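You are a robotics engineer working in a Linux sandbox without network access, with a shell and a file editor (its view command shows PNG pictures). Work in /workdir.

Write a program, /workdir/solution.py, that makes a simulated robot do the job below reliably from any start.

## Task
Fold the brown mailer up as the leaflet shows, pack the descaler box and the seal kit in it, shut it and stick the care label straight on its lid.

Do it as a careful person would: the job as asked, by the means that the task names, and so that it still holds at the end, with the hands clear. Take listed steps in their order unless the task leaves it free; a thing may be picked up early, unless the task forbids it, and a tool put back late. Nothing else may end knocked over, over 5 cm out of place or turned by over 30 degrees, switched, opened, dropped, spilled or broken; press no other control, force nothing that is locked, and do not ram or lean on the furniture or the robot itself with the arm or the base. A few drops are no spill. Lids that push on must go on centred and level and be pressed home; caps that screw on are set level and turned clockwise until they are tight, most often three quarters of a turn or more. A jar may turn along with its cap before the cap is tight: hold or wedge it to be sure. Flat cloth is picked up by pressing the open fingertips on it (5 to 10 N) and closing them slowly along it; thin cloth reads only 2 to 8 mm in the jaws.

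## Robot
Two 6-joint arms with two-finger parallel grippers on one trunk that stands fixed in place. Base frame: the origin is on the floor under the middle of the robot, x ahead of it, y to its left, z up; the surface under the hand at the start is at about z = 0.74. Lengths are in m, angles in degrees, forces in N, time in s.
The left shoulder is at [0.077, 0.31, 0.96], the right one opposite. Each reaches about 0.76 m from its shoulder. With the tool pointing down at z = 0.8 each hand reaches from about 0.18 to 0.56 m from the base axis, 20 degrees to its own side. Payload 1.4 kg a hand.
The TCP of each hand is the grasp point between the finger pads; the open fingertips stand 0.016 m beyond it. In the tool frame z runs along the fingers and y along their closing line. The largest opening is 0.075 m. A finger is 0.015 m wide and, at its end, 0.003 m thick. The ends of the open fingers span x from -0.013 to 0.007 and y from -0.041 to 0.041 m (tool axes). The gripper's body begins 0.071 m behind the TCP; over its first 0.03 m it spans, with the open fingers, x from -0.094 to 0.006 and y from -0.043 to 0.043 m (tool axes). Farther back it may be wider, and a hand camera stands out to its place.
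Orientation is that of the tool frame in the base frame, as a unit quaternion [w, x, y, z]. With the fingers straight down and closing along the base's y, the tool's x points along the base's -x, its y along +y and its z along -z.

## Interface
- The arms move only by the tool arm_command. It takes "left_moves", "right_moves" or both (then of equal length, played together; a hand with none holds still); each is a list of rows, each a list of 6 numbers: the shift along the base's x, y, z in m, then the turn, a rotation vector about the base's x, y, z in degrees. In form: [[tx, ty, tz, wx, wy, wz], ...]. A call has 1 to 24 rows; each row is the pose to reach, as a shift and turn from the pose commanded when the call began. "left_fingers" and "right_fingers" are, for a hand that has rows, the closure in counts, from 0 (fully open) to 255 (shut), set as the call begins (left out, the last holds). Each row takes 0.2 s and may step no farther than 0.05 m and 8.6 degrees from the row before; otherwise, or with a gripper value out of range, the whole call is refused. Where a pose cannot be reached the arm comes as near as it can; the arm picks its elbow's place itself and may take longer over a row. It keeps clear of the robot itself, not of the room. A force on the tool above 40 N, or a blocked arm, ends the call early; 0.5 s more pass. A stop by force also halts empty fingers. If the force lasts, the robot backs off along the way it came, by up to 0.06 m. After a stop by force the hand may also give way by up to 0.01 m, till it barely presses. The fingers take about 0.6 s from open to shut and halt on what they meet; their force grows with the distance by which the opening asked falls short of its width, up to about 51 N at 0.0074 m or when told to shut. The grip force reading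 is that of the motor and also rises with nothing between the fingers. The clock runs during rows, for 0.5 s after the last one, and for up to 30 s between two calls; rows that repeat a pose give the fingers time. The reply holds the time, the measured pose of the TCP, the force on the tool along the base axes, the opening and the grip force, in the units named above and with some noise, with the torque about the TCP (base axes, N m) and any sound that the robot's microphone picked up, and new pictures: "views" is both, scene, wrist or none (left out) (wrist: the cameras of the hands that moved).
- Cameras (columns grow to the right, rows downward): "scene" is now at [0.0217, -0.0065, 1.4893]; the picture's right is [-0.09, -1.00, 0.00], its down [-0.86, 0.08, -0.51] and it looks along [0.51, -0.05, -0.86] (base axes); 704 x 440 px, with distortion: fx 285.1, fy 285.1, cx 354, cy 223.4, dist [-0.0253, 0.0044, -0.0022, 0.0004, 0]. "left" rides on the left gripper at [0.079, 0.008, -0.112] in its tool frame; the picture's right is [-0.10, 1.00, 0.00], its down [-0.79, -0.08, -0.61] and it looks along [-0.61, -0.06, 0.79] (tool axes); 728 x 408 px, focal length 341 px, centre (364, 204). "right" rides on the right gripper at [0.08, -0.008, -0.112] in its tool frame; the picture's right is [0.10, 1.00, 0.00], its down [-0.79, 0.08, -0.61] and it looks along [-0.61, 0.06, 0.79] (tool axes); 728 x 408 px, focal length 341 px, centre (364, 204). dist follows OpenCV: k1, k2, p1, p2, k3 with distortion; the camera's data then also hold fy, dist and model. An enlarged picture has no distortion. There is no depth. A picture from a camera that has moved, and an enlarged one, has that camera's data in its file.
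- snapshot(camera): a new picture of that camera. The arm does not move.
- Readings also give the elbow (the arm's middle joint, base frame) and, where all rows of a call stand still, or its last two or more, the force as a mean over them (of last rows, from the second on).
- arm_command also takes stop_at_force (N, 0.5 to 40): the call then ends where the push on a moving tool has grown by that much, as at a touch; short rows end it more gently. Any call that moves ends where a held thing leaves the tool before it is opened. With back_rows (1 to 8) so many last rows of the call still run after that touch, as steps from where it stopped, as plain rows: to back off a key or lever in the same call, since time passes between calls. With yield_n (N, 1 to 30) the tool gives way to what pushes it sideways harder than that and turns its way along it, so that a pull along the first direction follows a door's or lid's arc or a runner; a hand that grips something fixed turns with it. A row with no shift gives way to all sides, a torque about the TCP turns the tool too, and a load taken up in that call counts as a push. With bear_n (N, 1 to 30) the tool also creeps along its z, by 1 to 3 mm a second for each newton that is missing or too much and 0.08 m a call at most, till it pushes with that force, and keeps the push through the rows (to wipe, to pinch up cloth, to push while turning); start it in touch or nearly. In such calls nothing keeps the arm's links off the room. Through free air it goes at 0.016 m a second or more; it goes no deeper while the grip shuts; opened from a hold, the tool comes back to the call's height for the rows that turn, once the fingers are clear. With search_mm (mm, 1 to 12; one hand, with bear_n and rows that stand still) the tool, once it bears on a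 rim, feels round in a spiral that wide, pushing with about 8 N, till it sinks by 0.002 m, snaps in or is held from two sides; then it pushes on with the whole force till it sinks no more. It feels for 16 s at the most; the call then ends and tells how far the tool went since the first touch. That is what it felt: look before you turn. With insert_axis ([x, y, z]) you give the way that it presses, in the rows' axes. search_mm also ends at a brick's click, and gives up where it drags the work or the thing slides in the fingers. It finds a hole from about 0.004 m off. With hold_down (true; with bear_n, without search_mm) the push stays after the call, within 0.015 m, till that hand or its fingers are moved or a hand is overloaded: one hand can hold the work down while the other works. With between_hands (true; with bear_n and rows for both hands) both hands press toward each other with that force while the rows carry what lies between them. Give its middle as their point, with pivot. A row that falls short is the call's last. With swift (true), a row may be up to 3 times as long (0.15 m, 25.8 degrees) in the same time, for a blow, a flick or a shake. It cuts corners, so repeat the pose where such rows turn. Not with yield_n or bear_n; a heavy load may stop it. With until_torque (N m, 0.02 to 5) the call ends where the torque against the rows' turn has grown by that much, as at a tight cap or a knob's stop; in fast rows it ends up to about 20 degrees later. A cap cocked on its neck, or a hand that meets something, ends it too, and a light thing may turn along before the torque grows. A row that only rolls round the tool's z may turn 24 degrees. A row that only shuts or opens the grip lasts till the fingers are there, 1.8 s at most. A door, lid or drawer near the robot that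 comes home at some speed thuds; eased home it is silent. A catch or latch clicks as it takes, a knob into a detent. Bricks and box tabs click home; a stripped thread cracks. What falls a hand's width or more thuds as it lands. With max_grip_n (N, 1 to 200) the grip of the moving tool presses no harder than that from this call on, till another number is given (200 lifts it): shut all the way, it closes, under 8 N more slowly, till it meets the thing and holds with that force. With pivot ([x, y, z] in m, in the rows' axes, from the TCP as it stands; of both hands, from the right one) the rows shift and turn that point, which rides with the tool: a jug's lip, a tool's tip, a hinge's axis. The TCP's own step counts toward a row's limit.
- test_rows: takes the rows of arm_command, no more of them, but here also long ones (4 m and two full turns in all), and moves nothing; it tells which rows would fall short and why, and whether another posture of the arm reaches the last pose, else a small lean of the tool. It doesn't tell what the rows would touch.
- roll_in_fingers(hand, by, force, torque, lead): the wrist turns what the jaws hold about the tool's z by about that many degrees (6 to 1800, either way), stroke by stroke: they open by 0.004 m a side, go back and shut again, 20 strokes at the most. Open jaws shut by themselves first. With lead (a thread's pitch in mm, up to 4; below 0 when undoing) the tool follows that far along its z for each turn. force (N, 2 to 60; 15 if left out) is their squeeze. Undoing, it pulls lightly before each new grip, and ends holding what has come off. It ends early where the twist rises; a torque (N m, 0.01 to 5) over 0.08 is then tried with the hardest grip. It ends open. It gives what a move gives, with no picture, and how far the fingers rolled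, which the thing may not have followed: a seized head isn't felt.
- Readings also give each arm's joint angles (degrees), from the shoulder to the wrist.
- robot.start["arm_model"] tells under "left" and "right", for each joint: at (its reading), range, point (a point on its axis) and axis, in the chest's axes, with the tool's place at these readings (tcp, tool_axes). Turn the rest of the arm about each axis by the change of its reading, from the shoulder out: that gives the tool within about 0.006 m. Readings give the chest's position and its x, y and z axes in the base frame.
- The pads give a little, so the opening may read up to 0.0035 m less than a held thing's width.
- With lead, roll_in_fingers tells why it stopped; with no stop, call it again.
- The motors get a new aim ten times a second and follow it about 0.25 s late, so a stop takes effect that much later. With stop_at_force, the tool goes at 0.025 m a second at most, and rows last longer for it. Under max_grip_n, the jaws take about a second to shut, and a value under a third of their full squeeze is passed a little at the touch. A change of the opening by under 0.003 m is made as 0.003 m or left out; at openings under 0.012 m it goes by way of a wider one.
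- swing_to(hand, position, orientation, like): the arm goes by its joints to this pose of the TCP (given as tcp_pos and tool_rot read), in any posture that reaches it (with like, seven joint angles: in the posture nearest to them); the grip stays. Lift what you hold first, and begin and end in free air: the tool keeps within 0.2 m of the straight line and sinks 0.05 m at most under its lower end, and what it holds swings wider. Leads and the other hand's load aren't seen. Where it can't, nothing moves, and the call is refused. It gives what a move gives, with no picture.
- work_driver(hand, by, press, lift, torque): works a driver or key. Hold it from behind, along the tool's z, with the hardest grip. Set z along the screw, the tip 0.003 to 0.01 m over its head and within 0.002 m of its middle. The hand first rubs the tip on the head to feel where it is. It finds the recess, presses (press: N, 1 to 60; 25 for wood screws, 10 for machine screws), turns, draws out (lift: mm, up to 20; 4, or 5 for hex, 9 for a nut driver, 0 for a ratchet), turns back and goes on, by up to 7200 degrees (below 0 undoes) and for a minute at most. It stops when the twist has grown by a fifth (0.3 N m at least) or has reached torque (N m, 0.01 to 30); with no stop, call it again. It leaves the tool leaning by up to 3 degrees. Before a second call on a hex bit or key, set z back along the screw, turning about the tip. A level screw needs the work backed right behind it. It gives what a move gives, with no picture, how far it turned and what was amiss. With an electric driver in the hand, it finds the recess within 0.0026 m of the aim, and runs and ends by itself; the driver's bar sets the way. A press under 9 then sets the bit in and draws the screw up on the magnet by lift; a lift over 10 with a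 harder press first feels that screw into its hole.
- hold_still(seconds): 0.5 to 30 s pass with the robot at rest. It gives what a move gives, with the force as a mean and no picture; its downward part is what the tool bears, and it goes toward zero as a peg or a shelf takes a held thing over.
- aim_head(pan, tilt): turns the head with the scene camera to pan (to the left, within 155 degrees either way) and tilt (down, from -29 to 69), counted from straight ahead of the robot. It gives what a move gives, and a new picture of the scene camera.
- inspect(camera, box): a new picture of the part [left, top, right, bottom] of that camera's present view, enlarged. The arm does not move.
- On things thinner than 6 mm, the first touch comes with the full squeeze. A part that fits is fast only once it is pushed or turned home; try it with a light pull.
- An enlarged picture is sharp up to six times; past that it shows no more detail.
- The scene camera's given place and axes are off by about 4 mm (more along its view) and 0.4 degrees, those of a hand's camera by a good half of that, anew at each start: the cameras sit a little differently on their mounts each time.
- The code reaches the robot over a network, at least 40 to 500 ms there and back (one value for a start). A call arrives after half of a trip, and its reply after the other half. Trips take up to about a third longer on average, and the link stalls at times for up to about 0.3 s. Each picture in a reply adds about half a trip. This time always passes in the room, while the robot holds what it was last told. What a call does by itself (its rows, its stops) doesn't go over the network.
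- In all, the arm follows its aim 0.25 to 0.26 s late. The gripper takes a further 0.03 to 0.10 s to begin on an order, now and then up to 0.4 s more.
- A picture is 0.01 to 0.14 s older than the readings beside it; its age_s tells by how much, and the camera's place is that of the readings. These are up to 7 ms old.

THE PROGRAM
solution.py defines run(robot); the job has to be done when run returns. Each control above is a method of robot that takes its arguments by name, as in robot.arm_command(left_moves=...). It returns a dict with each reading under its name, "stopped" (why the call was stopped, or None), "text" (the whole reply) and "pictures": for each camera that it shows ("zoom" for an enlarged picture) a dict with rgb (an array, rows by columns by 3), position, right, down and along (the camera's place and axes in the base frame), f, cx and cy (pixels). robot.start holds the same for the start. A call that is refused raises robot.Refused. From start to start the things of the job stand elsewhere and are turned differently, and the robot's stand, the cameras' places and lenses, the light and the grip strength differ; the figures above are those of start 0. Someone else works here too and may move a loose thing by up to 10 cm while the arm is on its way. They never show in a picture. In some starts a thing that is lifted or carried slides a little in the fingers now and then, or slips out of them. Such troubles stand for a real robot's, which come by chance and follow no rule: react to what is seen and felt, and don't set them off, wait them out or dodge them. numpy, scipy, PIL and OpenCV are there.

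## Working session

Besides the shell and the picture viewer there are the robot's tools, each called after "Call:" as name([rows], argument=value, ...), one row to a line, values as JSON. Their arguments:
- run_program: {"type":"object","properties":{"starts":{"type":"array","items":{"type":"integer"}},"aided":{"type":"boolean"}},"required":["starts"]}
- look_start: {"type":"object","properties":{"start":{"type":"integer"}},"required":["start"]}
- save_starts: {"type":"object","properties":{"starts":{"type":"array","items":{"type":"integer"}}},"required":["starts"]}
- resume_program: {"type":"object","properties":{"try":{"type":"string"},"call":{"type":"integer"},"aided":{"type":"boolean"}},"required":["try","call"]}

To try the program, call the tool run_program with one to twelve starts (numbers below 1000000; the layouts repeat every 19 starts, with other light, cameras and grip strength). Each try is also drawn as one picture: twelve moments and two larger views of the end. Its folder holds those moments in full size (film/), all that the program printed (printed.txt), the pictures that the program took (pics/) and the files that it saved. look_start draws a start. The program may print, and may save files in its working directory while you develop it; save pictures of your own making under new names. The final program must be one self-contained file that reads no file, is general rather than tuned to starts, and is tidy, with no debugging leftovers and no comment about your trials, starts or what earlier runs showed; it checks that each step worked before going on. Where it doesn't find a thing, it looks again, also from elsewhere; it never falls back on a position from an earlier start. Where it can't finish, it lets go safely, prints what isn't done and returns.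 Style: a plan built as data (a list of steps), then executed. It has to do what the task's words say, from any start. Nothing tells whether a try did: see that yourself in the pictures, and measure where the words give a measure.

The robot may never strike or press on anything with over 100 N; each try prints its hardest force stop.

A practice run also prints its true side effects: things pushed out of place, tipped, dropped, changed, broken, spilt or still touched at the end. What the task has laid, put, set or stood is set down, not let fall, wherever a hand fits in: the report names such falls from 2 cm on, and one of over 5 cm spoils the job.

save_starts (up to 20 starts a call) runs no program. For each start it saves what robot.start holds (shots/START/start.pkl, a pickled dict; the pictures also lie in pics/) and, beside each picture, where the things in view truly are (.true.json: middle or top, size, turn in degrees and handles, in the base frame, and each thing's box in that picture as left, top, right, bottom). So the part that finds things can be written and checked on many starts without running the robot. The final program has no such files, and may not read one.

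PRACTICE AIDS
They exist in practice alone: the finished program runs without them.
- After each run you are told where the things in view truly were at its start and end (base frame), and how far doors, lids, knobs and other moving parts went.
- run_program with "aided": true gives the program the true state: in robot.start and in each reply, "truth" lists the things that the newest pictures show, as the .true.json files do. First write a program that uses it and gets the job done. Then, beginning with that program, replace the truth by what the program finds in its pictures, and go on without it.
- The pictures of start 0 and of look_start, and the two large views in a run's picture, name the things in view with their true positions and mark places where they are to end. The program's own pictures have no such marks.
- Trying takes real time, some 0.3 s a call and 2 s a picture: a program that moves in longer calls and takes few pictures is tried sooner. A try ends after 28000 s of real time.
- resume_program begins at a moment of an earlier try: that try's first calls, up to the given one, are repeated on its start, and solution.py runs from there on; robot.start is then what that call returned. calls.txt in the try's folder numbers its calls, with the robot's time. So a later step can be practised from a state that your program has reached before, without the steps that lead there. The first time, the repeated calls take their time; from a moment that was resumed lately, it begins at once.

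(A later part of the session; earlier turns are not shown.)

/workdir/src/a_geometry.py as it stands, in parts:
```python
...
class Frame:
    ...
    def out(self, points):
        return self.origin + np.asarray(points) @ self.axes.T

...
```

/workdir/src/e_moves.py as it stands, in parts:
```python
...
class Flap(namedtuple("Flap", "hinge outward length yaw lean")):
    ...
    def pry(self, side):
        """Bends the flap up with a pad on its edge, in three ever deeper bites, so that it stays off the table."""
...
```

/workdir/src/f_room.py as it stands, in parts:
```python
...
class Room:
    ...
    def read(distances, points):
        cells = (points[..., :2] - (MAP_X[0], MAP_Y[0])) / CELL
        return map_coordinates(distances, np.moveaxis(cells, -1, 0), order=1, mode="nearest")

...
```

```bash
cd /workdir && cat src/e_moves.py
```

```text
# ---------------------------------------------------------------- hand movements, in the mailer's frame

LID_HINGE, LID_DEPTH, WING_HINGE = vec(0, 46, 58.5), 90.2, vec(72.8, 46, 58.5)


def resting(yaw=0):
    """Beside the mailer, clear of it however it is folded."""
    return Way((190, -20, 115), aim(yaw, 22))


def against(point, normal, tool, force):
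    """The closed fingers lying against a face of the card and pushing along its normal."""
    return Way(point - normal * ((BLADE @ tool.T @ normal).max() + HALF_CARD), tool, force * normal)


def look_up(table, value):
    """Interpolates the rows of a table by its first column."""
    keys, *columns = vec(*table).T
    return [np.interp(value, keys, column) for column in columns]


# Fingers that sink in by more than a hold's "give" have slipped off their place.
Hold = namedtuple("Hold", "at lean tilt force give", defaults=(np.inf,))
ON_FLOOR = Hold((45, 15, 3), 0, 30, 24)
BEFORE_LID = Hold((35, -12, 3), -25, 40, 24)
ON_OUTER_WALL = Hold((126, 0, 3), 0, 30, 24)
IN_TRAY = Hold((20, -17, 3), -22, 20, 15)
ON_WALL_TOP = Hold((78.7, -12, 60.5), -20, 30, 10, 2.5)


def hold_down(side, hold):
    (u, v, z), tool = hold.at, aim(0, hold.tilt, hold.lean)
    descent = [Way((u, v, height), tool) for height in (95, z + 8, z + 5, z + 2, z, z)]
    return [move(side, [Way((140, -20, 110), tool), *descent, Way(hold.at, tool, -hold.force * Z)], 0)]


def let_go(side, hold):
    return [move(side, [hold.at[2] + 1, 95, Way((140, -20, 110), aim(0, hold.tilt, hold.lean)), resting()])]


class Flap(namedtuple("Flap", "hinge outward length yaw lean")):
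    """A flap that lies on the table and is raised by its free edge."""

    def way(self, out, up, tilt=3, push_out=0, push_up=0, jaws=0):
        along_u, along_v, _ = self.outward
        tool = aim(self.yaw, tilt * along_u + self.lean * abs(along_v), tilt * along_v - self.lean * abs(along_u))
        return Way(self.hinge + out * self.outward + up * Z, tool, push_out * self.outward + push_up * Z,
                   (0, np.sign(tool[:, 1] @ self.outward) * jaws / 2))

    def pad(self, beyond, up, push_in=0, push_up=0):
        """The outer pad of the open hand, this far beyond the free edge."""
        return self.way(self.length + beyond, up, 3, -push_in, push_up, OPEN)

    def pad_on_arc(self, angle, push=4.5, beyond=0):
        return self.pad(self.length * (cos(angle) - 1) + beyond, self.length * sin(angle),
                        push * cos(angle), -push * sin(angle) / 2)

    def pry(self, side):
        """Bends the flap up with a pad on its edge, in three ever deeper bites, so that it stays off the table."""
        pad, arc = self.pad, self.pad_on_arc
        bite = [pad(0, 0, 4.5, -3), pad(0, 0, 6, -3), pad(0, 0, 4.5)]
        rise = [arc(angle) for angle in (2, 4, 6, 8, 11, 14, 18, 22, 26, 30, 35, 40, 45)]
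        return [move(side, [pad(12, 80), pad(10, 15)], OPEN),
                move(side, [pad(8, 8), pad(4, 3), pad(4, 0, 0, -3)], step=5),
                move(side, bite + [pad(0, 2.5, 4.5)] * 2 + [pad(1, 2.5), pad(3, 0, 0, -3)], step=2),
                move(side, bite + rise[:9], step=8),
                move(side, [arc(20, 2), arc(14, 1), arc(8, 0, 1), arc(5, 0, 5), pad(3, 0, 0, -2)], step=3),
                move(side, bite + rise, step=8, wait=2),
                move(side, [arc(36, 1.5), arc(28, 1), arc(20, 0), arc(12, 0, 2), arc(8, 0, 10)], step=3),
                move(side, [80])]

    def slip_under(self, side, z=4, depth=2, push=1):
        """Brings the closed fingers under the free edge."""
        return [move(side, [self.way(self.length + 10, 80, 14)], 0),
                move(side, [self.way(self.length + 10, z + 8, 14)]),
                move(side, [self.way(self.length + 8, z, 16), self.way(self.length - depth, z, 22, -push)], step=4)]

    def behind(self, angle, tilt=22, push_in=0, push=.7, depth=9):
        """The closed fingers behind the flap when it stands at this angle."""
        slope = max(angle, 100 - tilt)
        height = HALF_CARD + self.length * sin(angle) - depth * sin(slope) - 2 * cos(slope) * (angle > 90)
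        return self.way(self.length * cos(angle) - depth * cos(slope) + 2.5 * sin(slope), max(1, height), tilt,
                        -push * sin(angle) - push_in * cos(angle), push * cos(angle) - push_in * sin(angle))


SIDE_FLAP = Flap(vec(141, -15, 0), X, 58.6, 0, 0)
FRONT_FLAP = Flap(vec(50, -46, 0), -Y, 57.8, 90, 0)
WING_FLAP = Flap(vec(72.8, 158, 0), X, 49.7, 0, 15)


def pry_side(side):
    return SIDE_FLAP.pry(side) + [move(side, [resting()])]


def pry_wing(side):
    return WING_FLAP.pry(side) + [move(side, [resting()])]


def pry_front(side):
    return [move(side, [resting(90)])] + FRONT_FLAP.pry(side) + [move(side, [resting(90), resting()])]


def lift_overhanging_front(side):
    """Where the front wall stands out over the table's edge, the fingers get under it at once."""
    rise, fall = ([FRONT_FLAP.behind(angle, push_in=push) for angle in angles]
                  for angles, push in ((range(10, 51, 8), 3.5), (range(42, 17, -8), .5)))
    return ([move(side, [resting(90), Way((120, -110, 100), aim(90, 0, -22))])] + FRONT_FLAP.slip_under(side, -7, 2, 3)
            + [move(side, rise + fall, step=6), move(side, [FRONT_FLAP.way(75, 12, 22), 90, resting(90), resting()])])


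def behind_lid(angle, radius, tilt=50, push=0, u=58, lean=0):
    """The closed fingers behind the lid, which stands in line with the back wall at this angle."""
    normal = vec(0, -sin(angle), cos(angle))
    on_lid = vec(u, 46 + radius * cos(angle), HALF_CARD + radius * sin(angle))
    return Way(on_lid - normal * (6 * sin(angle) + 2 * abs(cos(angle)) + HALF_CARD), aim(0, tilt, lean), push * normal)


def bearing_lid(angle, push=0):
    return behind_lid(angle, 105, push=push, u=62, lean=np.interp(angle, (15, 55), (-10, 0)))


def raising_lid(angle, push=.4):
    way = behind_lid(angle, np.interp(angle, (20, 70, 90, 120), (110, 105, 85, 50)),
                     np.interp(angle, (10, 40, 130, 150), (54, 50, 50, 45)), push,
                     np.interp(angle, (10, 45, 80), (75, 70, 58)), np.interp(angle, (20, 60), (-18, 0)))
    return way._replace(force=way.force + np.interp(angle, (30, 70), (-1.5, 0)) * X)


def raise_lid(side):
    """Gets under the lid by way of its wing, raises it with the back wall and lets it down again."""
    wedge = [Way((u, 156, z), aim(0, tilt, -18), -push * X) for u, z, tilt, push in ((98, 5, 46, 0), (88, 4, 52, 1), (77, 4, 54, 1.5))]
    return WING_FLAP.slip_under(side) + [
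        move(side, [WING_FLAP.behind(angle, angle + 6, 1, .4) for angle in (20, 26, 32)], step=8),
        move(side, wedge, step=5),
        move(side, [raising_lid(angle) for angle in (5, 10, 15, 20, 30, 40)], step=8),
        move(side, [raising_lid(angle) for angle in (50, 60, 70, 80, 85)], step=12),
        move(side, [bearing_lid(angle) for angle in range(75, 14, -10)], step=12)]


def crease_back_wall(side):
    """Folds the back wall far over, so that it springs back to upright."""
    return [move(side, [bearing_lid(angle, .2) for angle in range(25, 76, 10)]
                 + [raising_lid(angle) for angle in range(80, 131, 10)], step=12),
            move(side, [raising_lid(140, 1), raising_lid(150, 2), raising_lid(158, 3), raising_lid(165, 4)], step=10, wait=40),
            move(side, [behind_lid(angle, 48) for angle in range(150, 74, -10)], step=8),
            move(side, [Way((150, 75, 70), aim(0, 45)), Way((190, 60, 100), aim(0, 35)), resting()])]


def straighten_wing(side):
    """Bends the pried wing back, out of the way of the side wall."""
    def pinch(angle, out=41, up=115):
        lid = turn(X, np.interp(angle, (-45, 10), (4, 0))) @ turn(Z, -angle)
        return Way(vec(72.8, 46, HALF_CARD) + lid @ (out, 0, up), lid @ aim(90, 17))

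    return [move(side, [Way((170, -10, 170), aim(45, 22)), pinch(27, 55, 160)], 44),
            move(side, [pinch(27)]),
            move(side, [pinch(27)], 0, wait=3),
            move(side, [pinch(angle) for angle in np.linspace(27, -38, 9)], wait=15),
            move(side, [pinch(angle) for angle in np.linspace(-38, -8, 4)]),
            move(side, [pinch(-8)], 44, wait=2),
            move(side, [pinch(-8, 55, 165), Way((180, -10, 160), aim(60, 22)), resting()])]


def crease_front_wall(side):
    behind = FRONT_FLAP.behind
    return [move(side, [resting(90), Way((120, -110, 100), aim(90, 0, -22))])] + FRONT_FLAP.slip_under(side) + [
        move(side, [behind(angle, push_in=2) for angle in range(16, 65, 8)], step=8),
        move(side, [behind(angle) for angle in range(72, 137, 8)], step=8),
        move(side, [behind(144, push=1.5), behind(152, push=2.5), behind(160, push=3.5), behind(165, push=4)], step=8, wait=40),
        move(side, [behind(angle, push=0) for angle in range(150, 69, -10)] + [90], step=8),
        move(side, [resting(90), resting()])]


def behind_ear(end, angle, postures, radius=32, push=.45):
    """The fingers behind an ear of the back (end 1) or front (-1) wall; postures: angle, height, yaw, tilt, lean."""
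    height, *posture = look_up(postures, angle)
    on_ear = vec(78.4 + radius * cos(angle), end * (46 - radius * sin(angle)), height)
    return against(on_ear, vec(-sin(angle), -end * cos(angle), 0), aim(*posture), push)


def fold_back_ear(side):
    """Sweeps the ear in low down, where it does not jam, then higher up and far over."""
    low = (0, 7, 0, 40, 5), (34, 8, 0, 40, -5), (68, 9, 0, 45, -25), (100, 9, 0, 48, -28)
    high = ((34, 22, 0, 42, -12), (60, 22, 0, 46, -24), (90, 19, 10, 48, -30), (100, 18, 45, 45, -30),
            (112, 17, 80, 35, -28), (130, 15, 90, 5, -26), (165, 11, 90, 0, -28))
    back = (90, 6, 90, 5, -12), (120, 7, 90, 0, -20), (150, 10, 90, 0, -26)
    return [move(side, [Way(at, aim(0, 40, 5)) for at in ((160, 75, 90), (128, 74, 28))], 0),
            move(side, [Way((112, 72, 8), aim(0, 40, 5))]),
            move(side, [behind_ear(1, angle, low) for angle in np.linspace(-12, 104, 13)], wait=8),
            move(side, [behind_ear(1, angle, low, push=0) for angle in range(90, 29, -15)]),
            move(side, [behind_ear(1, angle, high) for angle in range(30, 151, 10)]),
            move(side, [behind_ear(1, angle, high, push=.9) for angle in (158, 167)], wait=20),
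            move(side, [behind_ear(1, angle, back, push=0) for angle in range(150, 104, -15)] + [Way((95, -4, 8), aim(90, 5, -10))]),
            move(side, [Way((110, -10, 40), aim(90, 5, -10)), Way((130, -15, 90), aim(90, 10, -5)), resting(90), resting()])]


def fold_front_ear(side):
    sweep = ((-10, 7, -55, 7, -10), (10, 8, -55, 7, -14), (30, 9, -48, 7, -20), (50, 10, -45, 9, -25),
             (90, 10, -45, 21, -26), (130, 8, -45, 35, -14), (150, 6, -42, 40, -6), (170, 6, -35, 35, 4))
    back = [(angle, 5, *posture) for angle, _, *posture in sweep]
    first, last = aim(-55, 7, -10), aim(-45, 21, -26)
    return [move(side, [Way((160, -70, 100), aim(-30, 10, -5)), Way((125, -80, 90), first)], 0),
            move(side, [Way((113, -76, 8), first)]),
            move(side, [behind_ear(-1, angle, sweep, 36) for angle in range(-20, 151, 10)]),
            move(side, [behind_ear(-1, angle, sweep, 36, 1) for angle in (160, 170)], wait=15),
            move(side, [behind_ear(-1, angle, back, 36, 0) for angle in range(160, 89, -14)] + [Way((100, -15, 8), last)]),
            move(side, [Way((125, -15, 90), last), resting()])]


def right_back_wall(side):
    """Nudges the back wall upright again."""
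    return [move(side, [Way((190, 90, 110), aim(0, 40)), behind_lid(48, 100, u=150)], 0),
            move(side, [behind_lid(48, 100, u=62)]),
            move(side, [behind_lid(angle, 100, push=.1, u=62) for angle in (55, 65, 75, 84, 89)], step=10),
            move(side, [behind_lid(65, 100, u=62), Way((165, 95, 110), aim(0, 45)), Way((190, 70, 110), aim(0, 35)), resting()])]


def behind_inner_wall(outer, inner, radius, tilt, lean=0, jaws=0, push=.2, v=-4):
    """The outer finger behind the inner wall, given the slopes of the outer and the inner wall."""
    middle, normal = (outer + inner) / 2, vec(-sin(inner), 0, cos(inner))
    top = vec(80.6 + 58.1 * cos(outer) + 2.5 * cos(middle), v, HALF_CARD + 58.1 * sin(outer) + 2.5 * sin(middle))
    return Way(top + radius * vec(cos(inner), 0, sin(inner)) - normal * (2.5 if inner < 150 else 1),
               aim(0, tilt, lean), push * normal, (0, jaws / 2))


def roll_side_wall(side):
    """Raises the side flap against the ears and turns its inner wall over them."""
    def under_edge(outer, inner, tilt):
        slope, way = max(inner, 100 - tilt), behind_inner_wall(outer, inner, 58, tilt, -20, v=-15)
        return way._replace(at=way.at - 10 * vec(cos(slope), 0, sin(slope)), force=way.force - .5 * X)

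    rise = (32, 47, 44, -20), (42, 47, 42, -20), (52, 47, 38, -20), (62, 47, 30, -22), (72, 47, 22, -27), (82, 45, 14, -30), (88, 45, 8, -32)
    return SIDE_FLAP._replace(lean=20).slip_under(side) + [
        move(side, [under_edge(*each) for each in ((2, 16, 26), (6, 25, 32), (11, 33, 38), (17, 42, 44), (24, 49, 46))], step=8),
        move(side, [behind_inner_wall(outer, outer + 22, *rest) for outer, *rest in rise], step=10),
        move(side, [behind_inner_wall(88, 110, 45, 5, -32, 48)], 48),
        move(side, [behind_inner_wall(90, inner, 44, 0, -32, 48, .45) for inner in range(130, 211, 20)], step=10)] + squeeze_side_wall(side)


def around_side_wall(z, push=0, jaws=0):
    return Way((83 if jaws else 78.1, -4, z), aim(0, 0, -32), -push * Z, (0, -jaws / 2))


def squeeze_side_wall(side):
    return [move(side, [around_side_wall(27, jaws=32)], 32),
            move(side, [around_side_wall(20, jaws=24), around_side_wall(15, jaws=24)], 24),
            move(side, [around_side_wall(18)], 0, wait=3, grip=200)]


def drag_side_wall(side, grip):
    """Drags the squeezed double wall down, so that its tab clicks into the floor."""
    push = 1.6 * grip
    return [move(side, [around_side_wall(18)], 0, wait=4, grip=grip),
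            move(side, [around_side_wall(17, push / 2), around_side_wall(15, push), around_side_wall(12, push)], step=2, wait=2),
            move(side, [around_side_wall(14)])]


def leave_side_wall(side):
    return [move(side, [around_side_wall(14)], 26, wait=1, grip=200),
            move(side, [100, Way((170, -25, 110), aim(0, 15, -20)), resting()])]


def start_wing(side):
    """Turns the wing past the side wall's end with the lid leant back, since it may catch there."""
    def pinch(angle, lid=0, back=0):
        wing = turn(X, lid) @ turn(Z, -angle)
        tool = wing @ aim(90, 32)
        return Way(WING_HINGE + wing @ (38, 0, 55) - back * tool @ Z, tool)

    return [move(side, [Way((180, -10, 160), aim(60, 25)), pinch(-4, back=55)], 36),
            move(side, [pinch(-4)]),
            move(side, [pinch(-4)], 0, wait=3),
            move(side, [pinch(angle, np.interp(angle, (0, 25, 60), (-13, -14, -4))) for angle in np.linspace(4, 115, 9)], step=10, wait=4),
            move(side, [pinch(85, -2), pinch(55)], step=10),
            move(side, [pinch(55)], 24, wait=2),
            move(side, [pinch(55, back=50), Way((170, -10, 130), aim(60, 30)), resting(45)])]


def fold_wing(side):
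    postures = ((20, 35, 28, 0, 52, 8), (50, 31, 28, 0, 50, 2), (90, 31, 30, 0, 47, -10),
                (120, 33, 34, -3, 45, -16), (150, 35, 38, -7, 42, -22), (175, 36, 40, -11, 40, -25))

    def behind(angle, push=.4):
        radius, height, lid, tilt, lean = look_up(postures, angle)
        wing = turn(X, lid * (push > 0)) @ turn(Z, -angle)
        return against(WING_HINGE + wing @ (radius, 0, height), wing @ -Y, aim(90, tilt, lean), push)

    return [move(side, [Way((160, 40, 105), aim(90, 48, 5))], 0),
            move(side, [behind(angle) for angle in range(16, 173, 13)], wait=12),
            move(side, [behind(angle, 0) for angle in (150, 130, 110, 95)] + [Way((100, 0, 100), aim(90, 45, -10))]),
            move(side, [Way((170, -15, 120), aim(90, 30)), resting()])]


def on_tuck_flap(lid, tuck, radius, u):
    """A point of the tuck flap and the flap's turn from upright, given the angles of its and the lid's creases."""
    flap = turn(X, lid + tuck)
    return LID_HINGE + u * X + turn(X, lid) @ Z * LID_DEPTH + flap @ Z * radius, flap


def crease_tuck_flap(side):
    def pinch(lid, tuck, radius=33):
        point, flap = on_tuck_flap(lid, tuck, radius, 20)
        return Way(point, flap @ aim(90, 25))

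    return [move(side, [Way((170, -10, 200), aim(60, 22)), Way((90, 40, 235), aim(90, 25)), pinch(0, 0, 75)], 44),
            move(side, [pinch(0, 0)]),
            move(side, [pinch(0, 0)], 0, wait=3),
            move(side, [pinch(-15 * share, 90 * share) for share in np.linspace(0, 1, 9)], wait=8),
            move(side, [pinch(-5, 45)]),
            move(side, [pinch(-5, 45)], 30, wait=2),
            move(side, [pinch(-5, 45, 75), Way((170, -20, 200), aim(90, 22)), resting(90), resting()])]


CAP_JAWS = 42


def shut_lid(side):
    """The half open hand caps the tuck flap: the front finger steers it in, the rear one drives the lid down."""
    def cap(lid, tuck):
        point, flap = on_tuck_flap(lid, tuck, 35, 25)
        point, normal, leans = point + flap @ Y, turn(X, lid) @ Y, np.linspace(-35, 5, 81)
        rear_tips = point + CAP_JAWS * turn(X, -leans) @ Y
        lean = leans[np.abs((rear_tips - LID_HINGE) @ normal - 1).argmin()] if lid > 25 else 3
        return Way(point, turn(X, -lean) @ aim(90, 25),
                   -.6 * flap @ Y - .5 * normal * (lid > 25), (6, CAP_JAWS / 2))

    caps = [cap(*each) for each in ((0, 20), (2, 40), (5, 60), (8, 80), (10, 95), (14, 106), (22, 110), (32, 111),
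                                    (42, 112), (50, 112), (56, 112), (60, 112), (64, 112))]
    return [move(side, [resting(90), Way((170, -20, 200), aim(90, 22)), caps[0]._replace(at=caps[0].at + (0, -10, 40), force=0 * Z)], CAP_JAWS),
            move(side, caps[:6]),
            move(side, caps[6:9]),
            move(side, caps[9:], step=6),
            move(side, [on_lid(66, -20, 1.5), on_lid(70, -10, 1.5), on_lid(75, -2, 1.5)], step=6)]


def on_lid(lid, lean, push):
    """The rear finger of the half open hand on the lid."""
    return Way(LID_HINGE + turn(X, lid) @ (25, 1, 53), turn(X, -lean) @ aim(90, 25), -push * turn(X, lid) @ Y, (6, -CAP_JAWS / 2))


def press_lid(side, push):
    return [move(side, [on_lid(82, 2, 2), on_lid(88, 2, 2), on_lid(90, 2, 2), on_lid(90, 3, push)], step=6, wait=3)]


def leave_lid(side):
    return [move(side, [on_lid(90, 3, 0), on_lid(70, 3, 0), 110], step=5), move(side, [resting(90), resting()])]


def over_goods(z, lean=-33):
    return Way((0, -3, z), aim(0, 0, lean))


def take_goods(side, bottom, lean):
    """In a frame on the goods whose v runs along them."""
    return [move(side, [over_goods(45, lean)], 66),
            move(side, [over_goods(bottom + 9, lean)], step=8),
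            move(side, [over_goods(bottom + 9, lean)], 0, wait=5, grip=15),
            move(side, [over_goods(30, lean), over_goods(100, lean)])]


def set_goods_down(side, bottom, lean):
    return [move(side, [over_goods(100, lean), over_goods(30, lean)]),
            move(side, [over_goods(bottom + 9, lean)], step=8),
            move(side, [over_goods(bottom + 9, lean)], 56, wait=2),
            move(side, [over_goods(100, lean)], grip=200)]


def over_tray(u, v, z, push=0):
    return Way((u, v, z), aim(0, 0, -33), -push * Z)


def bring_goods(side, u):
    return [move(side, [over_tray(170, -30, 100), over_tray(u, -25, 100)])]


def put_goods(side, u):
    """Sets the goods down against the back wall, which leaves the tuck flap room before them."""
    return [move(side, [over_tray(u, 3, 80)]),
            move(side, [over_tray(u, 3, 19), over_tray(u, 8, 18), over_tray(u, 7, 11, 1)], step=8),
            move(side, [over_tray(u, 7, 11)], 52, wait=2),
            move(side, [over_tray(u, 5, 30), over_tray(u, -15, 100), over_tray(170, -30, 110), resting()], grip=200)]


def nudge_goods(side):
    """Reaches across the tray and draws the goods there away from the side wall."""
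    def at(u, v, z):
        return Way((u, v, z), aim(0, 18, -33))

    return [move(side, [at(170, -30, 110), at(-66, -20, 100), at(-70, -2, 70)], 0),
            move(side, [at(-71, -2, 13), at(-59, -2, 13), at(-66, -2, 14)], step=8),
            move(side, [at(-68, -2, 70), at(-66, -20, 100), at(170, -30, 110), resting()])]


def carrying(start, goal, lean=-18):
    """Both hands take the tray between them and slide it to another place; in its frame at the start."""
    shift, turning = start.into(goal.origin), wrap(goal.yaw - start.yaw)

    def at(side, share, u, z, push=0):
        turned = turn(Z, side * turning * share)
        return Way(share * shift * (side, 1, 0) + turned @ (u, -10, z), turn(Z, side * turning * share / 2) @ aim(0, 26, lean),
                   -push * turned @ X)

    stages = ([(0, 115, 90), (0, 95, 28)], [(0, 83, 28), (0, 83, 28, 4)], [(share, 83, 28, 4) for share in np.linspace(0, 1, 9)],
              [(1, 86, 28), (1, 100, 30), (1, 120, 95)])
    return [Move({side: [at(side, *each) for each in stage] for side in HAND}, 0, step)
            for stage, step in zip(stages, (25, 5, 15, 15))]


LABEL_ON_LID = vec(20, 0, 60)


class LabelGrip(namedtuple("LabelGrip", "swing slope")):
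    """The right hand comes at the label's front edge sloping down, and swung to the left."""

    def way(self, at, v, z, jaws=0):
        """Places the tip of the lower finger."""
        return Way(at + vec(0, v, z), turn(X, -self.slope) @ turn(Z, self.swing) @ aim(-90, 0, -90), touch=(0, -jaws / 2))

    def approach(self, at):
        return [move(RIGHT, [self.way(at, -15, 65), self.way(at, -35, 25)], 26)]

    def peel(self, at):
        """The lower finger bends the label up from straight below, for shutting on a level label would wedge it.

        The jaws shut by stages, so that this finger never rises past the label's level and tips its glue onto the feeder.
        """
        grip = vec(-9, 0)
        low = grip - 4.4 * vec(sin(self.slope), cos(self.slope))
        below = vec(low[0], -3.5 - (LABEL.width / 2 + low[0]) * sin(self.slope) / cos(self.slope))
        moves = [move(RIGHT, [self.way(at, *below - (24, -5), 26)], grip=200),
                 move(RIGHT, [self.way(at, *below, 26), self.way(at, *low, 26)], step=4)]
        for jaws in (17.3, 8.7):
            moves += [move(RIGHT, [self.way(at, *grip, jaws)], jaws), move(RIGHT, [self.way(at, *low, jaws)])]
        return moves + [move(RIGHT, [self.way(at, *grip)] * 3 + [self.way(at, -11, 11), self.way(at, -13, 21), self.way(at, -15, 65)], 0, step=5)]

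    def lay(self, at):
        """The left hand pins the label to the lid while the gluey right finger is drawn out from under it."""
        def pin(u, z, push=0):
            return Way((u - at[0], at[1] + 9, at[2] + z), aim(90, 35, 10), -push * Z)

        way = self._replace(slope=max(self.slope, 35)).way
        return [Move({RIGHT: [way(at, -15, 70)], LEFT: [pin(120, 70)]}, 0),
                move(RIGHT, [way(at, -4, 18)], step=10),
                move(RIGHT, [way(at, -9, 2)], step=3, wait=2),
                move(LEFT, [pin(22, 30), pin(22, 8)]),
                move(LEFT, [pin(22, 1), pin(22, 1, 10)], step=4),
                move(RIGHT, [way(at, -7, 8)], 12, wait=2),
                move(RIGHT, [way(at, -33, 8)], step=3),
                move(RIGHT, [way(at, -36, 40), way(at, -15, 70)], step=8),
                move(LEFT, [pin(22, 2), pin(22, 30), pin(150, 70)])]


def press_label(side, at):
    """Dabs the label all over, from its middle outward."""
    spots = sorted(grid([-32, -11, 11, 32], [-17, 0, 17], [0]), key=lambda spot: abs(spot[0]))
    dabs = [Way((at + spot) * (side, 1, 1) + z * Z, aim(0, 15, -15), -push * Z)
            for spot in spots for z, push in ((6, 0), (.5, 4), (.5, 4), (6, 0))]
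    return [move(side, [Way((100, 0, 120), aim(0, 15, -15)), dabs[0]._replace(at=dabs[0].at + 25 * Z)], 0),
            move(side, dabs, step=12), move(side, [110, resting()])]


SHOVE = 38


def shove_board(tilt, height):
    """Both fingers of the open left hand push the board along -u, in a frame on its edge."""
    stages = [(-10, 90)], [(-10, 10)], [(-8, height), (SHOVE, height), (SHOVE - 6, 6)], [(SHOVE - 10, 110)]
    return [move(LEFT, [Way((u, 0, z), aim(90, tilt), touch=(6, 0)) for u, z in stage], OPEN, step=step)
            for stage, step in zip(stages, (25, 25, 4, 25))]


def pin_down(side, at, lean, force):
    return [move(side, [Way(at + z * Z, aim(0, 10, lean), -push * Z) for z, push in stage], 0)
            for stage in ([(90, 0)], [(9, 0), (2.5, 0), (2.5, force)], [(3, 0), (110, 0)])]
```

```bash
cd /workdir && cat src/z_dev.py && head -c 6000 runs/116_start315/printed.txt
```

```text
# ---- development harness
import pickle, time, traceback, os
np.set_printoptions(precision=1, suppress=True, linewidth=200)
SHORT = lambda n: ''.join(w[0] for w in n.split()) if ' ' in n else n
DEV = dict(calls=0, looks=[], t0=time.time(), log=[], step='')
def T(rig): return {t['name']: t for t in rig.reply_any.get('truth') or []} if hasattr(rig, 'reply_any') else {}
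_call = Rig.call
def call(self, name, **k):
    DEV['calls'] += 1; r = _call(self, name, **k); self.reply_any = {'truth': r.get('truth')} if name != 'test_rows' else getattr(self, 'reply_any', {})
    extra = name != 'test_rows' and [l for l in r.get('text', '').split('\n') if re.search('heard|short|reach|meet|leant|stopped in', l)]
    if name == 'test_rows' and 'would fall short' in r['text']: print(' (eased)', end='')
    if extra: print('   !', DEV['calls'], ' / '.join(extra)[:230])
    DEV['log'].append((DEV['calls'], DEV['step'], name, {a: b for a, b in k.items() if 'moves' not in a}, {a: b for a, b in r.items() if a not in ('pictures',)}, {s: self.arms[s].true_pose(self.read_joints(s)) for s in HAND}, {s: self.arms[s].true_pose(self.joints[s]) for s in HAND}))
    for t in r.get('truth') or []:
        if 'centre' in t and not t['name'].startswith('brown mailer ') and t['name'] in ('brown mailer', 'seal kit', 'descaler box', 'care label', 'care set board', 'label feeder'):
            c = np.array(t['centre']) * 1000; o = DEV.setdefault('where', {}).get(t['name']); DEV['where'][t['name']] = c; DEV.setdefault('first', {}).setdefault(t['name'], c); DEV.setdefault('last', {})[t['name']] = t
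            near = min(np.linalg.norm(self.reading(s)[0] + TABLE_TOP - c) for s in HAND)
            if o is not None and np.linalg.norm(c - o) > 8 and (t['name'] in ('care set board', 'label feeder') or near > 40) and not ('slide' in DEV['step'] and t['name'] == 'brown mailer' and name == 'arm_command' and len(k) > 3): DEV.setdefault('moved', []).append(f"#{DEV['calls']} {t['name']} {(c - o).round()} near {near:.0f} in {DEV['step']}")
    DEV.setdefault('angles', {}).update(true_angles(T(self)))
    return r
Rig.call = call
def true_angles(t):
    a = {n: t['brown mailer ' + n] for n in PANELS if 'brown mailer ' + n in t}
    return {n: v['now'] for n, v in a.items() if 'now' in v}
_fm = find_mailer
def find_mailer(view, table, on_table, balls, frame, expected, loose, locked):
    t0 = time.time(); out = _fm(view, table, on_table, balls, frame, expected, loose, locked); t = T(DEV['job'].rig); ta = DEV.get('angles', {}); m = t.get('brown mailer')
    e = vec(*(out[0].origin[:2] - np.array(m['centre'][:2]) * 1000), wrap(out[0].yaw - m['yaw'])) if m else None
    print(f"  #{DEV['calls']} {out[0].pose} e{e} s{out[2]:.2f}", ' '.join(f"{SHORT(n)}={out[1].get(n, 0):.0f}/{ta.get(n, np.nan):.0f}" for n in PANELS if n in loose or abs(ta.get(n, out[1].get(n, 0)) - out[1].get(n, 0)) > (13 if 'inner' in n or 'top' in n else 6)))
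    DEV['looks'].append(dict(call=DEV['calls'], step=DEV['step'], view=tuple(view), table=table, frame=frame.pose, expected=expected, former=dict(DEV['job'].angles), loose=loose, locked=set(locked), truth=t, out=(out[0].pose, out[1], out[2])))
    return out
_Room = Room.__init__
def room_init(self, view, table, mailer, goods, label):
    goods = list(goods); _Room(self, view, table, mailer, goods, label)
    DEV.setdefault('rooms', []).append(dict(view=tuple(view), table=table, frame=DEV['job'].frame.pose, goods=[g.pose for g in goods], label=label and label.pose, truth=T(DEV['job'].rig)))
Room.__init__ = room_init
_wp = Room.work_place
def work_place(self, arms, stages, now):
    g, least = _wp(self, arms, stages, now); print('  goal', g.pose, self.mailer_margins(stages[0].rim, g).round(), *(self.hand_margins(arms[s], stages[0].poses[s], g).round() for s in HAND), f'{least:.2f} now {self.work_strain(arms, stages, now):.2f}'); return g, least
def spy(cls, name, show):
    f = getattr(cls, name)
    def g(self, *a):
        r = f(self, *a); print(' ', name, show(r, *a)); return r
    setattr(cls, name, g)
spy(Job, 'lies_in_tray', lambda r, n: r); spy(Job, 'peel_label', lambda r, g, l: (r, tuple(g), l.pose))
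_hoa = Rig.height_over_aim
def hoa(self, side):
    r = _hoa(self, side)
    if self.state(side, AHEAD)[0][2] > 40: print(f' h{r:.1f}', end='')
    return r
Rig.height_over_aim = hoa
spy(Room, 'edge_to_shove', lambda r, *a: r and r.pose)
_rl = refind_label
def refind_label(view, frame, height, doubt):
    r = _rl(view, frame, height, doubt)
    if doubt != .1 or height != FEEDER.height: print('  label', frame.into(r.frame.origin), round(wrap(r.frame.yaw - frame.yaw), 1), round(r.bottom), round(r.share, 2))
    return r
Room.work_place = work_place
_sight = Arm.sight
def sight(self, view, joints, faces):
    before = self.true_pose(joints)[0]; b = self.true_view(view, joints); ok = _sight(self, view, joints, faces)
    if ok: s = self.sightings[-1]; a = self.true_view(view, joints); d = lambda v: np.linalg.norm(s.place + s.axes @ v.axes.T @ (before - v.place) - before); print(f' cal {d(b):.1f}>{d(a):.1f}', end='')
    else: print(' cal X', end='')
    return ok
Arm.sight = sight
_touch = Arm.touch
def touch(self, joints):
    low = lambda: (lambda p: (p[0] + (FINGERTIP + BLADE) @ p[1].T)[:, 2].min())(self.true_pose(joints)); a = low(); _touch(self, joints); print(f' touch {a:.1f}>{low():.1f}', end='')
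Arm.touch = touch
def plain(o):
    if isinstance(o, tuple) and hasattr(o, '_fields'): return ('NT', type(o).__name__, [plain(v) for v in o])
    if isinstance(o, (list, tuple)): return type(o)(plain(v) for v in o)
    if isinstance(o, dict): return {k: plain(v) for k, v in o.items()}
    if type(o).__name__ in ('Job', 'Rig', 'Arm', 'Room', 'Frame'): return ('OB', type(o).__name__, {k: plain(v) for k, v in o.__dict__.items() if k not in ('robot', 'reply')})
    return o
def unplain(o):
    if isinstance(o, tuple) and len(o) == 3 and isinstance(o[0], str) and o[0] == 'NT': return globals()[o[1]](*map(unplain, o[2]))
    if isinstance(o, tuple) and len(o) == 3 and isinstance(o[0], str) and o[0] == 'OB': c = globals()[o[1]]; x = c.__new__(c); x.__dict__.update(unplain(o[2])); return x
    if isinstance(o, (list, tuple)): return type(o)(unplain(v) for v in o)
    if isinstance(o, dict): return {k: unplain(v) for k, v in o.items()}
    return o
def tr(job, *names):
    t = T(job.rig); return ' '.join(f"{n[:4]} {job.frame.into(np.array(t[n]['centre']) * 1000 - TABLE_TOP).round()} y{wrap(t[n]['yaw'] - job.frame.yaw):.0f} t{t[n]['tilt']}" for n in names or ('seal kit', 'descaler box', 'care label') if n in t)
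def keep(job, tag, side=None, names=()):
    v = job.hand_view(side) if side else job.close_up(job.frame, job.angles); a = job.rig.arms[side or 1]
    pickle.dump(dict(view=tuple(v), truth=T(job.rig), frame=job.frame.pose, table=job.table, pose=a.true_pose(job.rig.read_joints(side or 1))), open(f'k_{tag}.pkl', 'wb'))
    print(' #', DEV['calls'], tag, tr(job, *names), 'w', round(job.rig.opening(-1), 1), round(job.rig.opening(1), 1))
def stepwise(job, moves, frame=None, tag=None, every=0):
    frame = frame or job.frame; n = 0
    for m in moves:
        (side, ways), = m.ways.items()
        for k, w in enumerate(ways):
            job.rig.play([m._replace(ways={side: [w]}, wait=m.wait * (k == len(ways) - 1))], frame); n += 1
            if every and n % every == 0: keep(job, f'{tag}{n}'); keep(job, f'{tag}{n}h', side)
_bo = Job.back_off
def back_off(self): DEV.setdefault('retries', []).append(f"{DEV['calls']} {DEV['step']}"); _bo(self)
Job.back_off = back_off
def dump(job, tag): pickle.dump((DEV['step'], DEV['calls'], plain(job)), open(f"{tag}_{DEV['calls']}.pkl", 'wb'))
def steps(job, first, last):
    for s in PLAN[[first in s.task for s in PLAN].index(True):[last in s.task for s in PLAN].index(True) + 1]:
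        DEV['step'] = s.task; print(s.task); s.action(job, *s.arguments)
def run(robot):
    first = 0
    if RESUME:
        task, DEV['calls'], job = pickle.load(open('/workdir/runs/' + RESUME, 'rb')); job = unplain(job); job.rig.robot, job.rig.reply = robot, robot.start
        first = [s.task for s in PLAN].index(FROM or task) + (not FROM)
        job.__dict__ = {**Job(robot).__dict__, **job.__dict__}; job.rig.__dict__ = {**Rig(robot).__dict__, **job.rig.__dict__}
    else: job = Job(robot)
    DEV['job'] = job; end = 'DONE'
    try:
        if 'experiment' in globals(): experiment(job); return
        for n, step in list(enumerate(PLAN))[first:]:
            DEV['step'] = step.task; print(f'\n[{n}] {step.task}', end=''); job.attempt(step)
            pickle.dump((step.task, DEV['calls'], plain(job)), open(f"s{n:02d}_{DEV['calls']}.pkl", 'wb'))
            if UNTIL and UNTIL in step.task: break
    except Trouble as e: end = f'TROUBLE in [{n}] {DEV["step"]}: {e}' if 'experiment' not in globals() else f'TROUBLE {e}'
    except Exception: end = 'CRASH ' + traceback.format_exc()[-700:]
    finally:
        pickle.dump((DEV['step'], DEV['calls'], plain(job)), open(f"end_{DEV['calls']}.pkl", 'wb'))
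        for l in DEV['looks'] + DEV.get('rooms', []): l['view'] = (cv2.imencode('.png', l['view'][0])[1],) + l['view'][1:]
        pickle.dump({k: DEV.get(k) for k in ('looks', 'rooms', 'log')}, open('dev.pkl', 'wb'))
        print('MOVED', *DEV.get('moved', []), sep='\n  ')
        L = DEV.get('last', {}); summary = ''
        if 'brown mailer' in L:
            m = L['brown mailer']; F = Frame(*np.array(m['centre'][:2]) * 1000, m['yaw'])
            summary = f'box {F.pose} ' + ' '.join(f"{n[:4]} {F.into(np.array(L[n]['centre']) * 1000 - TABLE_TOP).round()} y{wrap(L[n]['yaw'] - F.yaw):.0f} t{L[n]['tilt']}" for n in ('seal kit', 'descaler box', 'care label') if n in L)
            summary += ' ' + ' '.join(f'{SHORT(n)}={v:.0f}' for n, v in DEV['angles'].items() if abs(v - 90) > 3.5 and abs(v) > 2)
        print('\n' + '=' * PAD + '\n', end, 'calls', DEV['calls'], 'real', round(time.time() - DEV['t0']), 'sim', job.rig.reply['t'], 'clicks', job.rig.clicks, 'retries', DEV.get('retries', []), DEV.get('say', summary))

[0] find the blank  #5 [ 276.   105.7 -105.8] e[-3.  -0.3  0.2] s0.88 

[1] true up the scene camera  #10 [ 282.4  101.2 -105.7] e[ 3.4 -4.8  0.3] s0.93 

[2] measure the arms roughly cal 19.2>0.1 cal 3.6>0.3 cal 1.2>0.5 cal 2.3>1.2 touch -0.5>0.9  #25 [ 282.3  101.1 -105.7] e[ 3.3 -4.9  0.3] s0.93 
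 cal 3.1>0.1 cal 5.1>0.6 cal 1.0>0.6 cal 2.0>0.1 touch 0.5>1.0  #42 [ 282.3  101.1 -105.7] e[ 3.3 -4.9  0.3] s0.93 

[3] clear the board out of the way  edge_to_shove [385.  282.  -86.6]
  #60 [ 282.5  101.2 -105.7] e[ 3.5 -4.8  0.3] s0.92 

[4] slide the blank to where both hands reach it  goal [ 341.   42. -100.] [-0. 93. 36.] [78. 11. 45. 21.] [ 85.   2.  48. 103.] 4.52 now 27.89
  #71 [ 329.2   55.4 -102.5] e[ 3.2 -4.6  0.5] s0.98 
  #80 [ 341.6   42.2 -100.6] e[ 2.6 -4.8  0.4] s0.99 
  #84 [ 341.6   42.1 -100.6] e[ 2.6 -4.9  0.4] s0.98 
  goal [ 341.   39. -100.] [-0. 93. 36.] [80. 11. 42. 21.] [ 85.   2.  50. 103.] 4.54 now 4.66

[5] measure the arms cal 1.0>0.5 cal 2.0>1.0 cal 1.2>0.9 cal 0.9>0.7 cal 2.1>1.2 cal 1.1>0.6 cal 3.9>1.2 cal 1.8>1.7 touch 0.3>0.7  #110 [ 341.6   42.1 -100.6] e[ 2.6 -4.9  0.4] s0.98 
 cal 1.0>0.5 cal 0.5>0.2 cal 1.0>0.7 cal 0.9>0.6 cal 2.3>1.2 cal 4.0>2.4 cal 2.8>0.4 cal 0.9>0.6 touch 1.3>1.2  #134 [ 341.6   42.2 -100.6] e[ 2.6 -4.8  0.4] s0.98 

[6] bring the hands to the blank
[7] pry up the left side flap  #140 [ 341.6   42.4 -100.6] e[ 2.6 -4.6  0.4] s0.97 
  #150 [ 341.7   42.5 -100.6] e[ 2.7 -4.5  0.4] s0.98 liw=1/0
  #160 [ 341.8   42.6 -100.6] e[ 2.8 -5.4  0.4] s0.97 liw=2/0
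  #170 [ 342.    42.8 -100.6] e[ 3.  -5.2  0.4] s0.97 liw=2/0
Trying again to pry up the left side flap, as the left inner wall does not stay where it was folded.
  #177 [ 333.8   29.4 -100.3] e[ 2.8 -4.6 -0.3] s0.97 
  #178 [ 333.8   29.4 -100.3] e[ 2.8 -4.6 -0.3] s0.98 
  goal [ 341.   37. -101.] [-0. 89. 36.] [84.  8. 39. 21.] [ 87.   4.  51. 101.] 4.51 now 5.92
  #187 [ 340.1   36.7 -100.7] e[ 3.1 -5.3  0.3] s0.99 
  goal [ 340.1   39.7 -100.7] [ 1. 89. 35.] [82.  8. 42. 21.] [ 85.   3.  50. 103.] 4.48 now 4.49
  #195 [ 340.    36.9 -100.8] e[ 3.  -5.1  0.2] s0.97 
  #205 [ 340.1   37.  -100.8] e[ 3.1 -5.   0.2] s0.97 liw=2/-0
  #215 [ 340.2   37.1 -100.7] e[ 3.2 -4.9  0.3] s0.97 liw=0/0
  #225 [ 340.3   37.3 -100.7] e[ 3.3 -4.7  0.3] s0.96 liw=3/0
Trying again to pry up the left side flap, as the left inner wall does not stay where it was folded.
  #232 [ 332.7   24.7 -100.4] e[ 2.7 -5.3  0.6] s0.97 
  goal [ 340.7   39.7 -100.4] [-0. 91. 36.] [81. 10. 42. 21.] [ 85.   3.  50. 103.] 4.48 now 6.35
  #241 [342.   42.1 -99.9] e[ 3.  -4.9  0.1] s0.97 
  goal [ 340.    39.1 -100.9] [ 1. 89. 35.] [83.  8. 41. 21.] [ 86.   3.  50. 102.] 4.49 now 4.77
  #249 [ 341.9   42.3 -100. ] e[ 2.9 -4.7  0. ] s0.97 
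  #259 [ 341.9   42.3 -100. ] e[ 2.9 -4.7  0. ] s0.98 liw=2/-0
  #269 [ 342.1   42.4 -100. ] e[ 3.1 -4.6  0. ] s0.98 liw=18/15

[8] pry up the right side flap  #272 [342.3  42.6 -99.9] e[ 3.3 -5.4  0.1] s0.98 
  #276 [342.1  42.6 -99.9] e[ 3.1 -5.4  0.1] s0.99 
  #286 [342.   42.7 -99.9] e[ 3.  -5.3  0.1] s0.99 riw=0/-0
  #296 [ 341.9   43.  -100. ] e[ 2.9 -5.   0. ] s0.98 riw=9/4

[9] pry up the front wall  #307 [342.7  42.8 -99.7] e[ 3.7 -5.2  0.3] s0.98 fw=18/21

[10] pry up the right lid wing  #317 [342.7  42.9 -99.6] e[ 3.7 -5.1  0.4] s0.98 rlw=0/-0
  #327 [342.6  43.  -99.4] e[ 3.6 -5.   0.6] s0.98 rlw=0/-0
  #337 [342.6  43.1 -99.2] e[ 3.6 -4.9 -0.2] s0.98 rlw=18/19

[11] raise the lid  #340 [342.7  43.2 -99.2] e[ 3.7 -4.8 -0.2] s0.99 
 (eased) (eased) (eased) (eased)  #348 [342.6  43.  -99.2] e[ 3.6 -5.  -0.2] s0.99 
  #357 [342.9  43.5 -98.2] e[ 1.9 -4.5 -0.2] s0.98 bw=37/36

[12] fold up the back wall  #360 [341.1  46.2 -98.5] e[ 3.1 -4.8  0.5] s0.98 
  #363 [340.1  46.5 -98.6] e[ 2.1 -4.5  0.4] s0.98 
  #369 [340.1  46.7 -98.7] e[ 3.1 -5.3  0.3] s0.95 bw=90/90 lid=0/1 rbe=-10/-11 rlw=28/27 lbe=-11/-11

[13] straighten the right lid wing  #378 [340.4  46.5 -98.6] e[ 3.4 -5.5  0.4] s0.97 bw=90/89 lid=-1/-1 rlw=-8/-8

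[14] make room for folding the walls  goal [385.  64. -90.] [ 36. 151.  87.] [63. 16. 37. 11.] [42. 27. 18. 16.] 0.93 now 13.57
  #381 [340.6  46.4 -98.7] e[ 3.6 -4.6  0.3] s0.98 
  #390 [384.1  66.1 -92.1] e[ 3.1 -4.9 -0.1] s0.97 
  goal [385.  64. -90.] [ 36. 151.  87.] [63. 16. 37. 11.] [42. 27. 18. 16.] 0.93 now 1.13

[15] fold up the front wall  #395 [383.6  66.1 -92.1] e[ 2.6 -4.9 -0.1] s0.98 
  #406 [384.3  66.2 -91.8] e[ 3.3 -4.8  0.2] s0.96 fw=90/90 rfe=-12/-10 lfe=-11/-10

[16] fold in the right back ear  #416 [384.1  66.3 -91.8] e[ 3.1 -4.7  0.2] s0.97 bw=73/74 rbe=96/96

[17] fold in the right front ear  #423 [383.4  66.3 -91.8] e[ 2.4 -4.7  0.2] s0.97 fw=84/84 rfe=99/98

[18] fold in the left back ear  #426 [383.7  66.3 -91.9] e[ 2.7 -4.7  0.1] s0.98 
  #429 [383.5  66.5 -92. ] e[ 2.5 -4.5 -0. ] s0.98 
  #439 [383.6  66.5 -92. ] e[ 2.6 -4.5 -0. ] s0.97 bw=76/76 lbe=93/97

[19] fold in the left front ear  #446 [383.6  66.6 -92. ] e[ 2.6 -4.4  0. ] s0.98 fw=85/85 lfe=97/96

[20] set the back wall upright  #451 [383.3  66.4 -91.9] e[ 2.3 -4.6  0.1] s0.96 bw=88/89 lid=2/-0

[21] roll the left side wall  #454 [383.4  66.6 -91.9] e[ 2.4 -5.4  0.1] s0.97 
  #457 [383.7  67.  -92.1] e[ 2.7 -5.  -0.1] s0.93 
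   ! 470 heard: click
  #475 [383.9  69.  -91.8] e[ 2.9 -4.   0.2] s0.92 

[22] roll the right side wall  #478 [382.8  68.6 -92.4] e[ 2.8 -3.4 -0.4] s0.97 
  #481 [380.9  67.6 -91.7] e[ 0.9 -5.4  1.3] s0.95 
   ! 494 heard: click
  #499 [380.1  65.6 -92.4] e[ 0.1 -6.4  0.6] s0.88 

[23] make room for packing and shutting  goal [375.  46. -96.] [147. 133.  73.] [30. 21. 41. 17.] [39. 31. 41. 92.] 0.26 now 0.41

[24] pack the descaler box  #502 [381.5  66.1 -92.4] e[ 3.5 -5.9  0.6] s0.95 
  #518 [382.6  64.6 -91.5] e[ 3.6 -6.4  0.5] s0.77 
  lies_in_tray [27.7  3.1  0. ]

[25] pack the seal kit  #535 [384.6  61.8 -92.1] e[ 2.6 -6.2  0.9] s0.66 
  lies_in_tray [-27.8   3.5   0. ]

[26] square the goods in the tray  lies_in_tray [30.1  3.6  0. ]
  lies_in_
```

```bash
cd /workdir && cat > scratch/t_pry.py <<'E'
import sys,glob,re,collections
rows=[]
for d in sorted(glob.glob('runs/*_start*')):
    n=int(d[5:8])
    if n<int(sys.argv[1]): continue
    try: t=open(d+'/printed.txt').read()
    except: continue
    if '[7] pry' not in t: continue
    s=int(d.split('start')[1]); out=[]
    for k,name in ((7,'liw'),(8,'riw'),(9,'fw'),(10,'rlw')):
        m=re.search(r'\[%d\] pry.*?(?=\n\[\d+\]|\nMOVED)'%k,t,re.S)
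        if m: out.append(','.join(x for x in re.findall(r' %s=-?\d+/(-?\d+|nan)'%name,m.group(0))))
    p=re.search(r'\[7\] pry.*?#\d+ (\[.*?\])',t).group(1)
    print(n,s,s%19,p,' | '.join(out))
E
python3 scratch/t_pry.py 94; cat tools/L.py | head -60
```

```text
94 10 10 [356.1 -46.9 -89.4] 3 | 14 | 15 | 24
94 11 11 [ 334.    28.4 -103.5] 10 | 1,2,6 | 19 | 20
94 12 12 [398.2 -33.  -93.6] 12 | -0,6 | 12 | 18
94 2 2 [379.7 -83.9 -94.3] 12 | 10 | 22 | 17
94 3 3 [392.4 -15.  -89.5] 6 | 8 | -0,-0,-0,-0,-0,-0
94 4 4 [369.5 -63.  -95. ] 11 | 11 | 1,17 | 19
96 192 2 [384.4 -82.8 -94. ] 11 | 8 | 19 | 18
96 195 5 [374.1  26.2 -91.6] 12 | 6 | 20 | 14
96 196 6 [361.3 -23.1 -95.3] 8 | 6 | 15 | 16
96 198 8 [409.  -46.7 -94.9] 13 | 7 | 0,14,24 | 20
96 199 9 [394.8 -23.3 -89.5] 9 | 12 | 19 | 19
96 204 14 [ 367.3 -119.5  -97.2] 7 | 10 | 18 | 17
96 208 18 [373.2 -51.4 -94. ] 12 | 6 | 18 | 19
97 209 0 [382.4 -61.7 -93.3] 0,1,2,14 | 8 | 0,19 | 19
97 210 1 [352.    3.5 -98. ] 11 | -0,10 | 16 | 25
97 212 3 [394.2  -7.6 -91.5] 8 | 3 | 16 | 21
97 216 7 [367.5  37.7 -97.4] 10 | 4 | 15 | 20
97 220 11 [334.1  41.8 -99.9] 8 | 2,4 | 16 | 20
97 222 13 [362.2 -87.3 -96. ] 6 | 12 | 20 | 24
97 224 15 [408.5 -93.9 -93.4] 10 | 9 | 18 | 24
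97 227 18 [376.8 -38.1 -93.6] 10 | 10 | 18 | 23
116 304 0 [363.1 -60.4 -93.4] 1,15 | 9 | 0,1,18 | 21
116 305 1 [365.1   0.5 -98.4] 11 | 7 | 16 | 20
116 306 2 [380.  -86.8 -94.6] 8 | 10 | 16 | 20
116 307 3 [401.3  -8.  -96.7] 10 | 1,6 | 15 | 16
116 308 4 [362.2 -61.8 -95.8] 8 | 7 | 16 | 18
116 309 5 [370.8  28.1 -91.4] 9 | 8 | 19 | 22
116 313 9 [393.6 -20.  -90.3] 8 | 9 | 20 | 12
116 315 11 [ 341.6   42.4 -100.6] 0,0,0,-0,0,0,-0,15 | -0,4 | 21 | -0,-0,19
116 318 14 [ 367.4 -125.   -97.1] 0,0,13 | 10 | 5,23 | 15
116 322 18 [393.4 -50.  -93.1] 7 | 11 | 15 | 21
import pickle,sys,glob,os
src=''.join(open(f).read() for f in sorted(glob.glob('/workdir/src/[a-y]_*.py'))); exec(src)
np.set_printoptions(precision=1,suppress=True,linewidth=200)
sys.path.insert(0,'/workdir/tools'); from montage import montage
def rundir(r):
    n,_,s=str(r).partition("."); return sorted(glob.glob(f"/workdir/runs/{int(n):03d}_start"+(s or "*")))[0]
def dev(r): return pickle.load(open(rundir(r)+'/dev.pkl','rb'))
def vw(l): return View(cv2.imdecode(l['view'][0],1),*l['view'][1:])
def draw(v,faces,col=(0,0,255),im=None):
    im=v.rgb[...,::-1].copy() if im is None else im
    for f in faces: cv2.polylines(im,[np.int32((v.project(f)-.5)*8)],True,col,1,cv2.LINE_AA,3)
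    return im
def tang(t): return {n:t['brown mailer '+n]['now'] for n in PANELS if 'now' in t.get('brown mailer '+n,{})}
_z=open('/workdir/src/z_dev.py').read(); exec(_z[_z.index('def plain'):_z.index('def tr(')])
def endjob(r): return unplain(pickle.load(open(glob.glob(rundir(r)+'/end_*.pkl')[0],'rb'))[2])
def joints(arm,side,moves,F):
    p=poses_of(moves,side); return arm.joints_for(F.out(p.tcp),F.axes@p.tool)
def picv(r,n):
    import json; from PIL import Image
    f=glob.glob(rundir(r)+f'/pics/{n:03d}_*.png')[0]; d=json.load(open(f[:-3]+'json')); d['rgb']=np.array(Image.open(f).convert('RGB')); return View.of(d)
```

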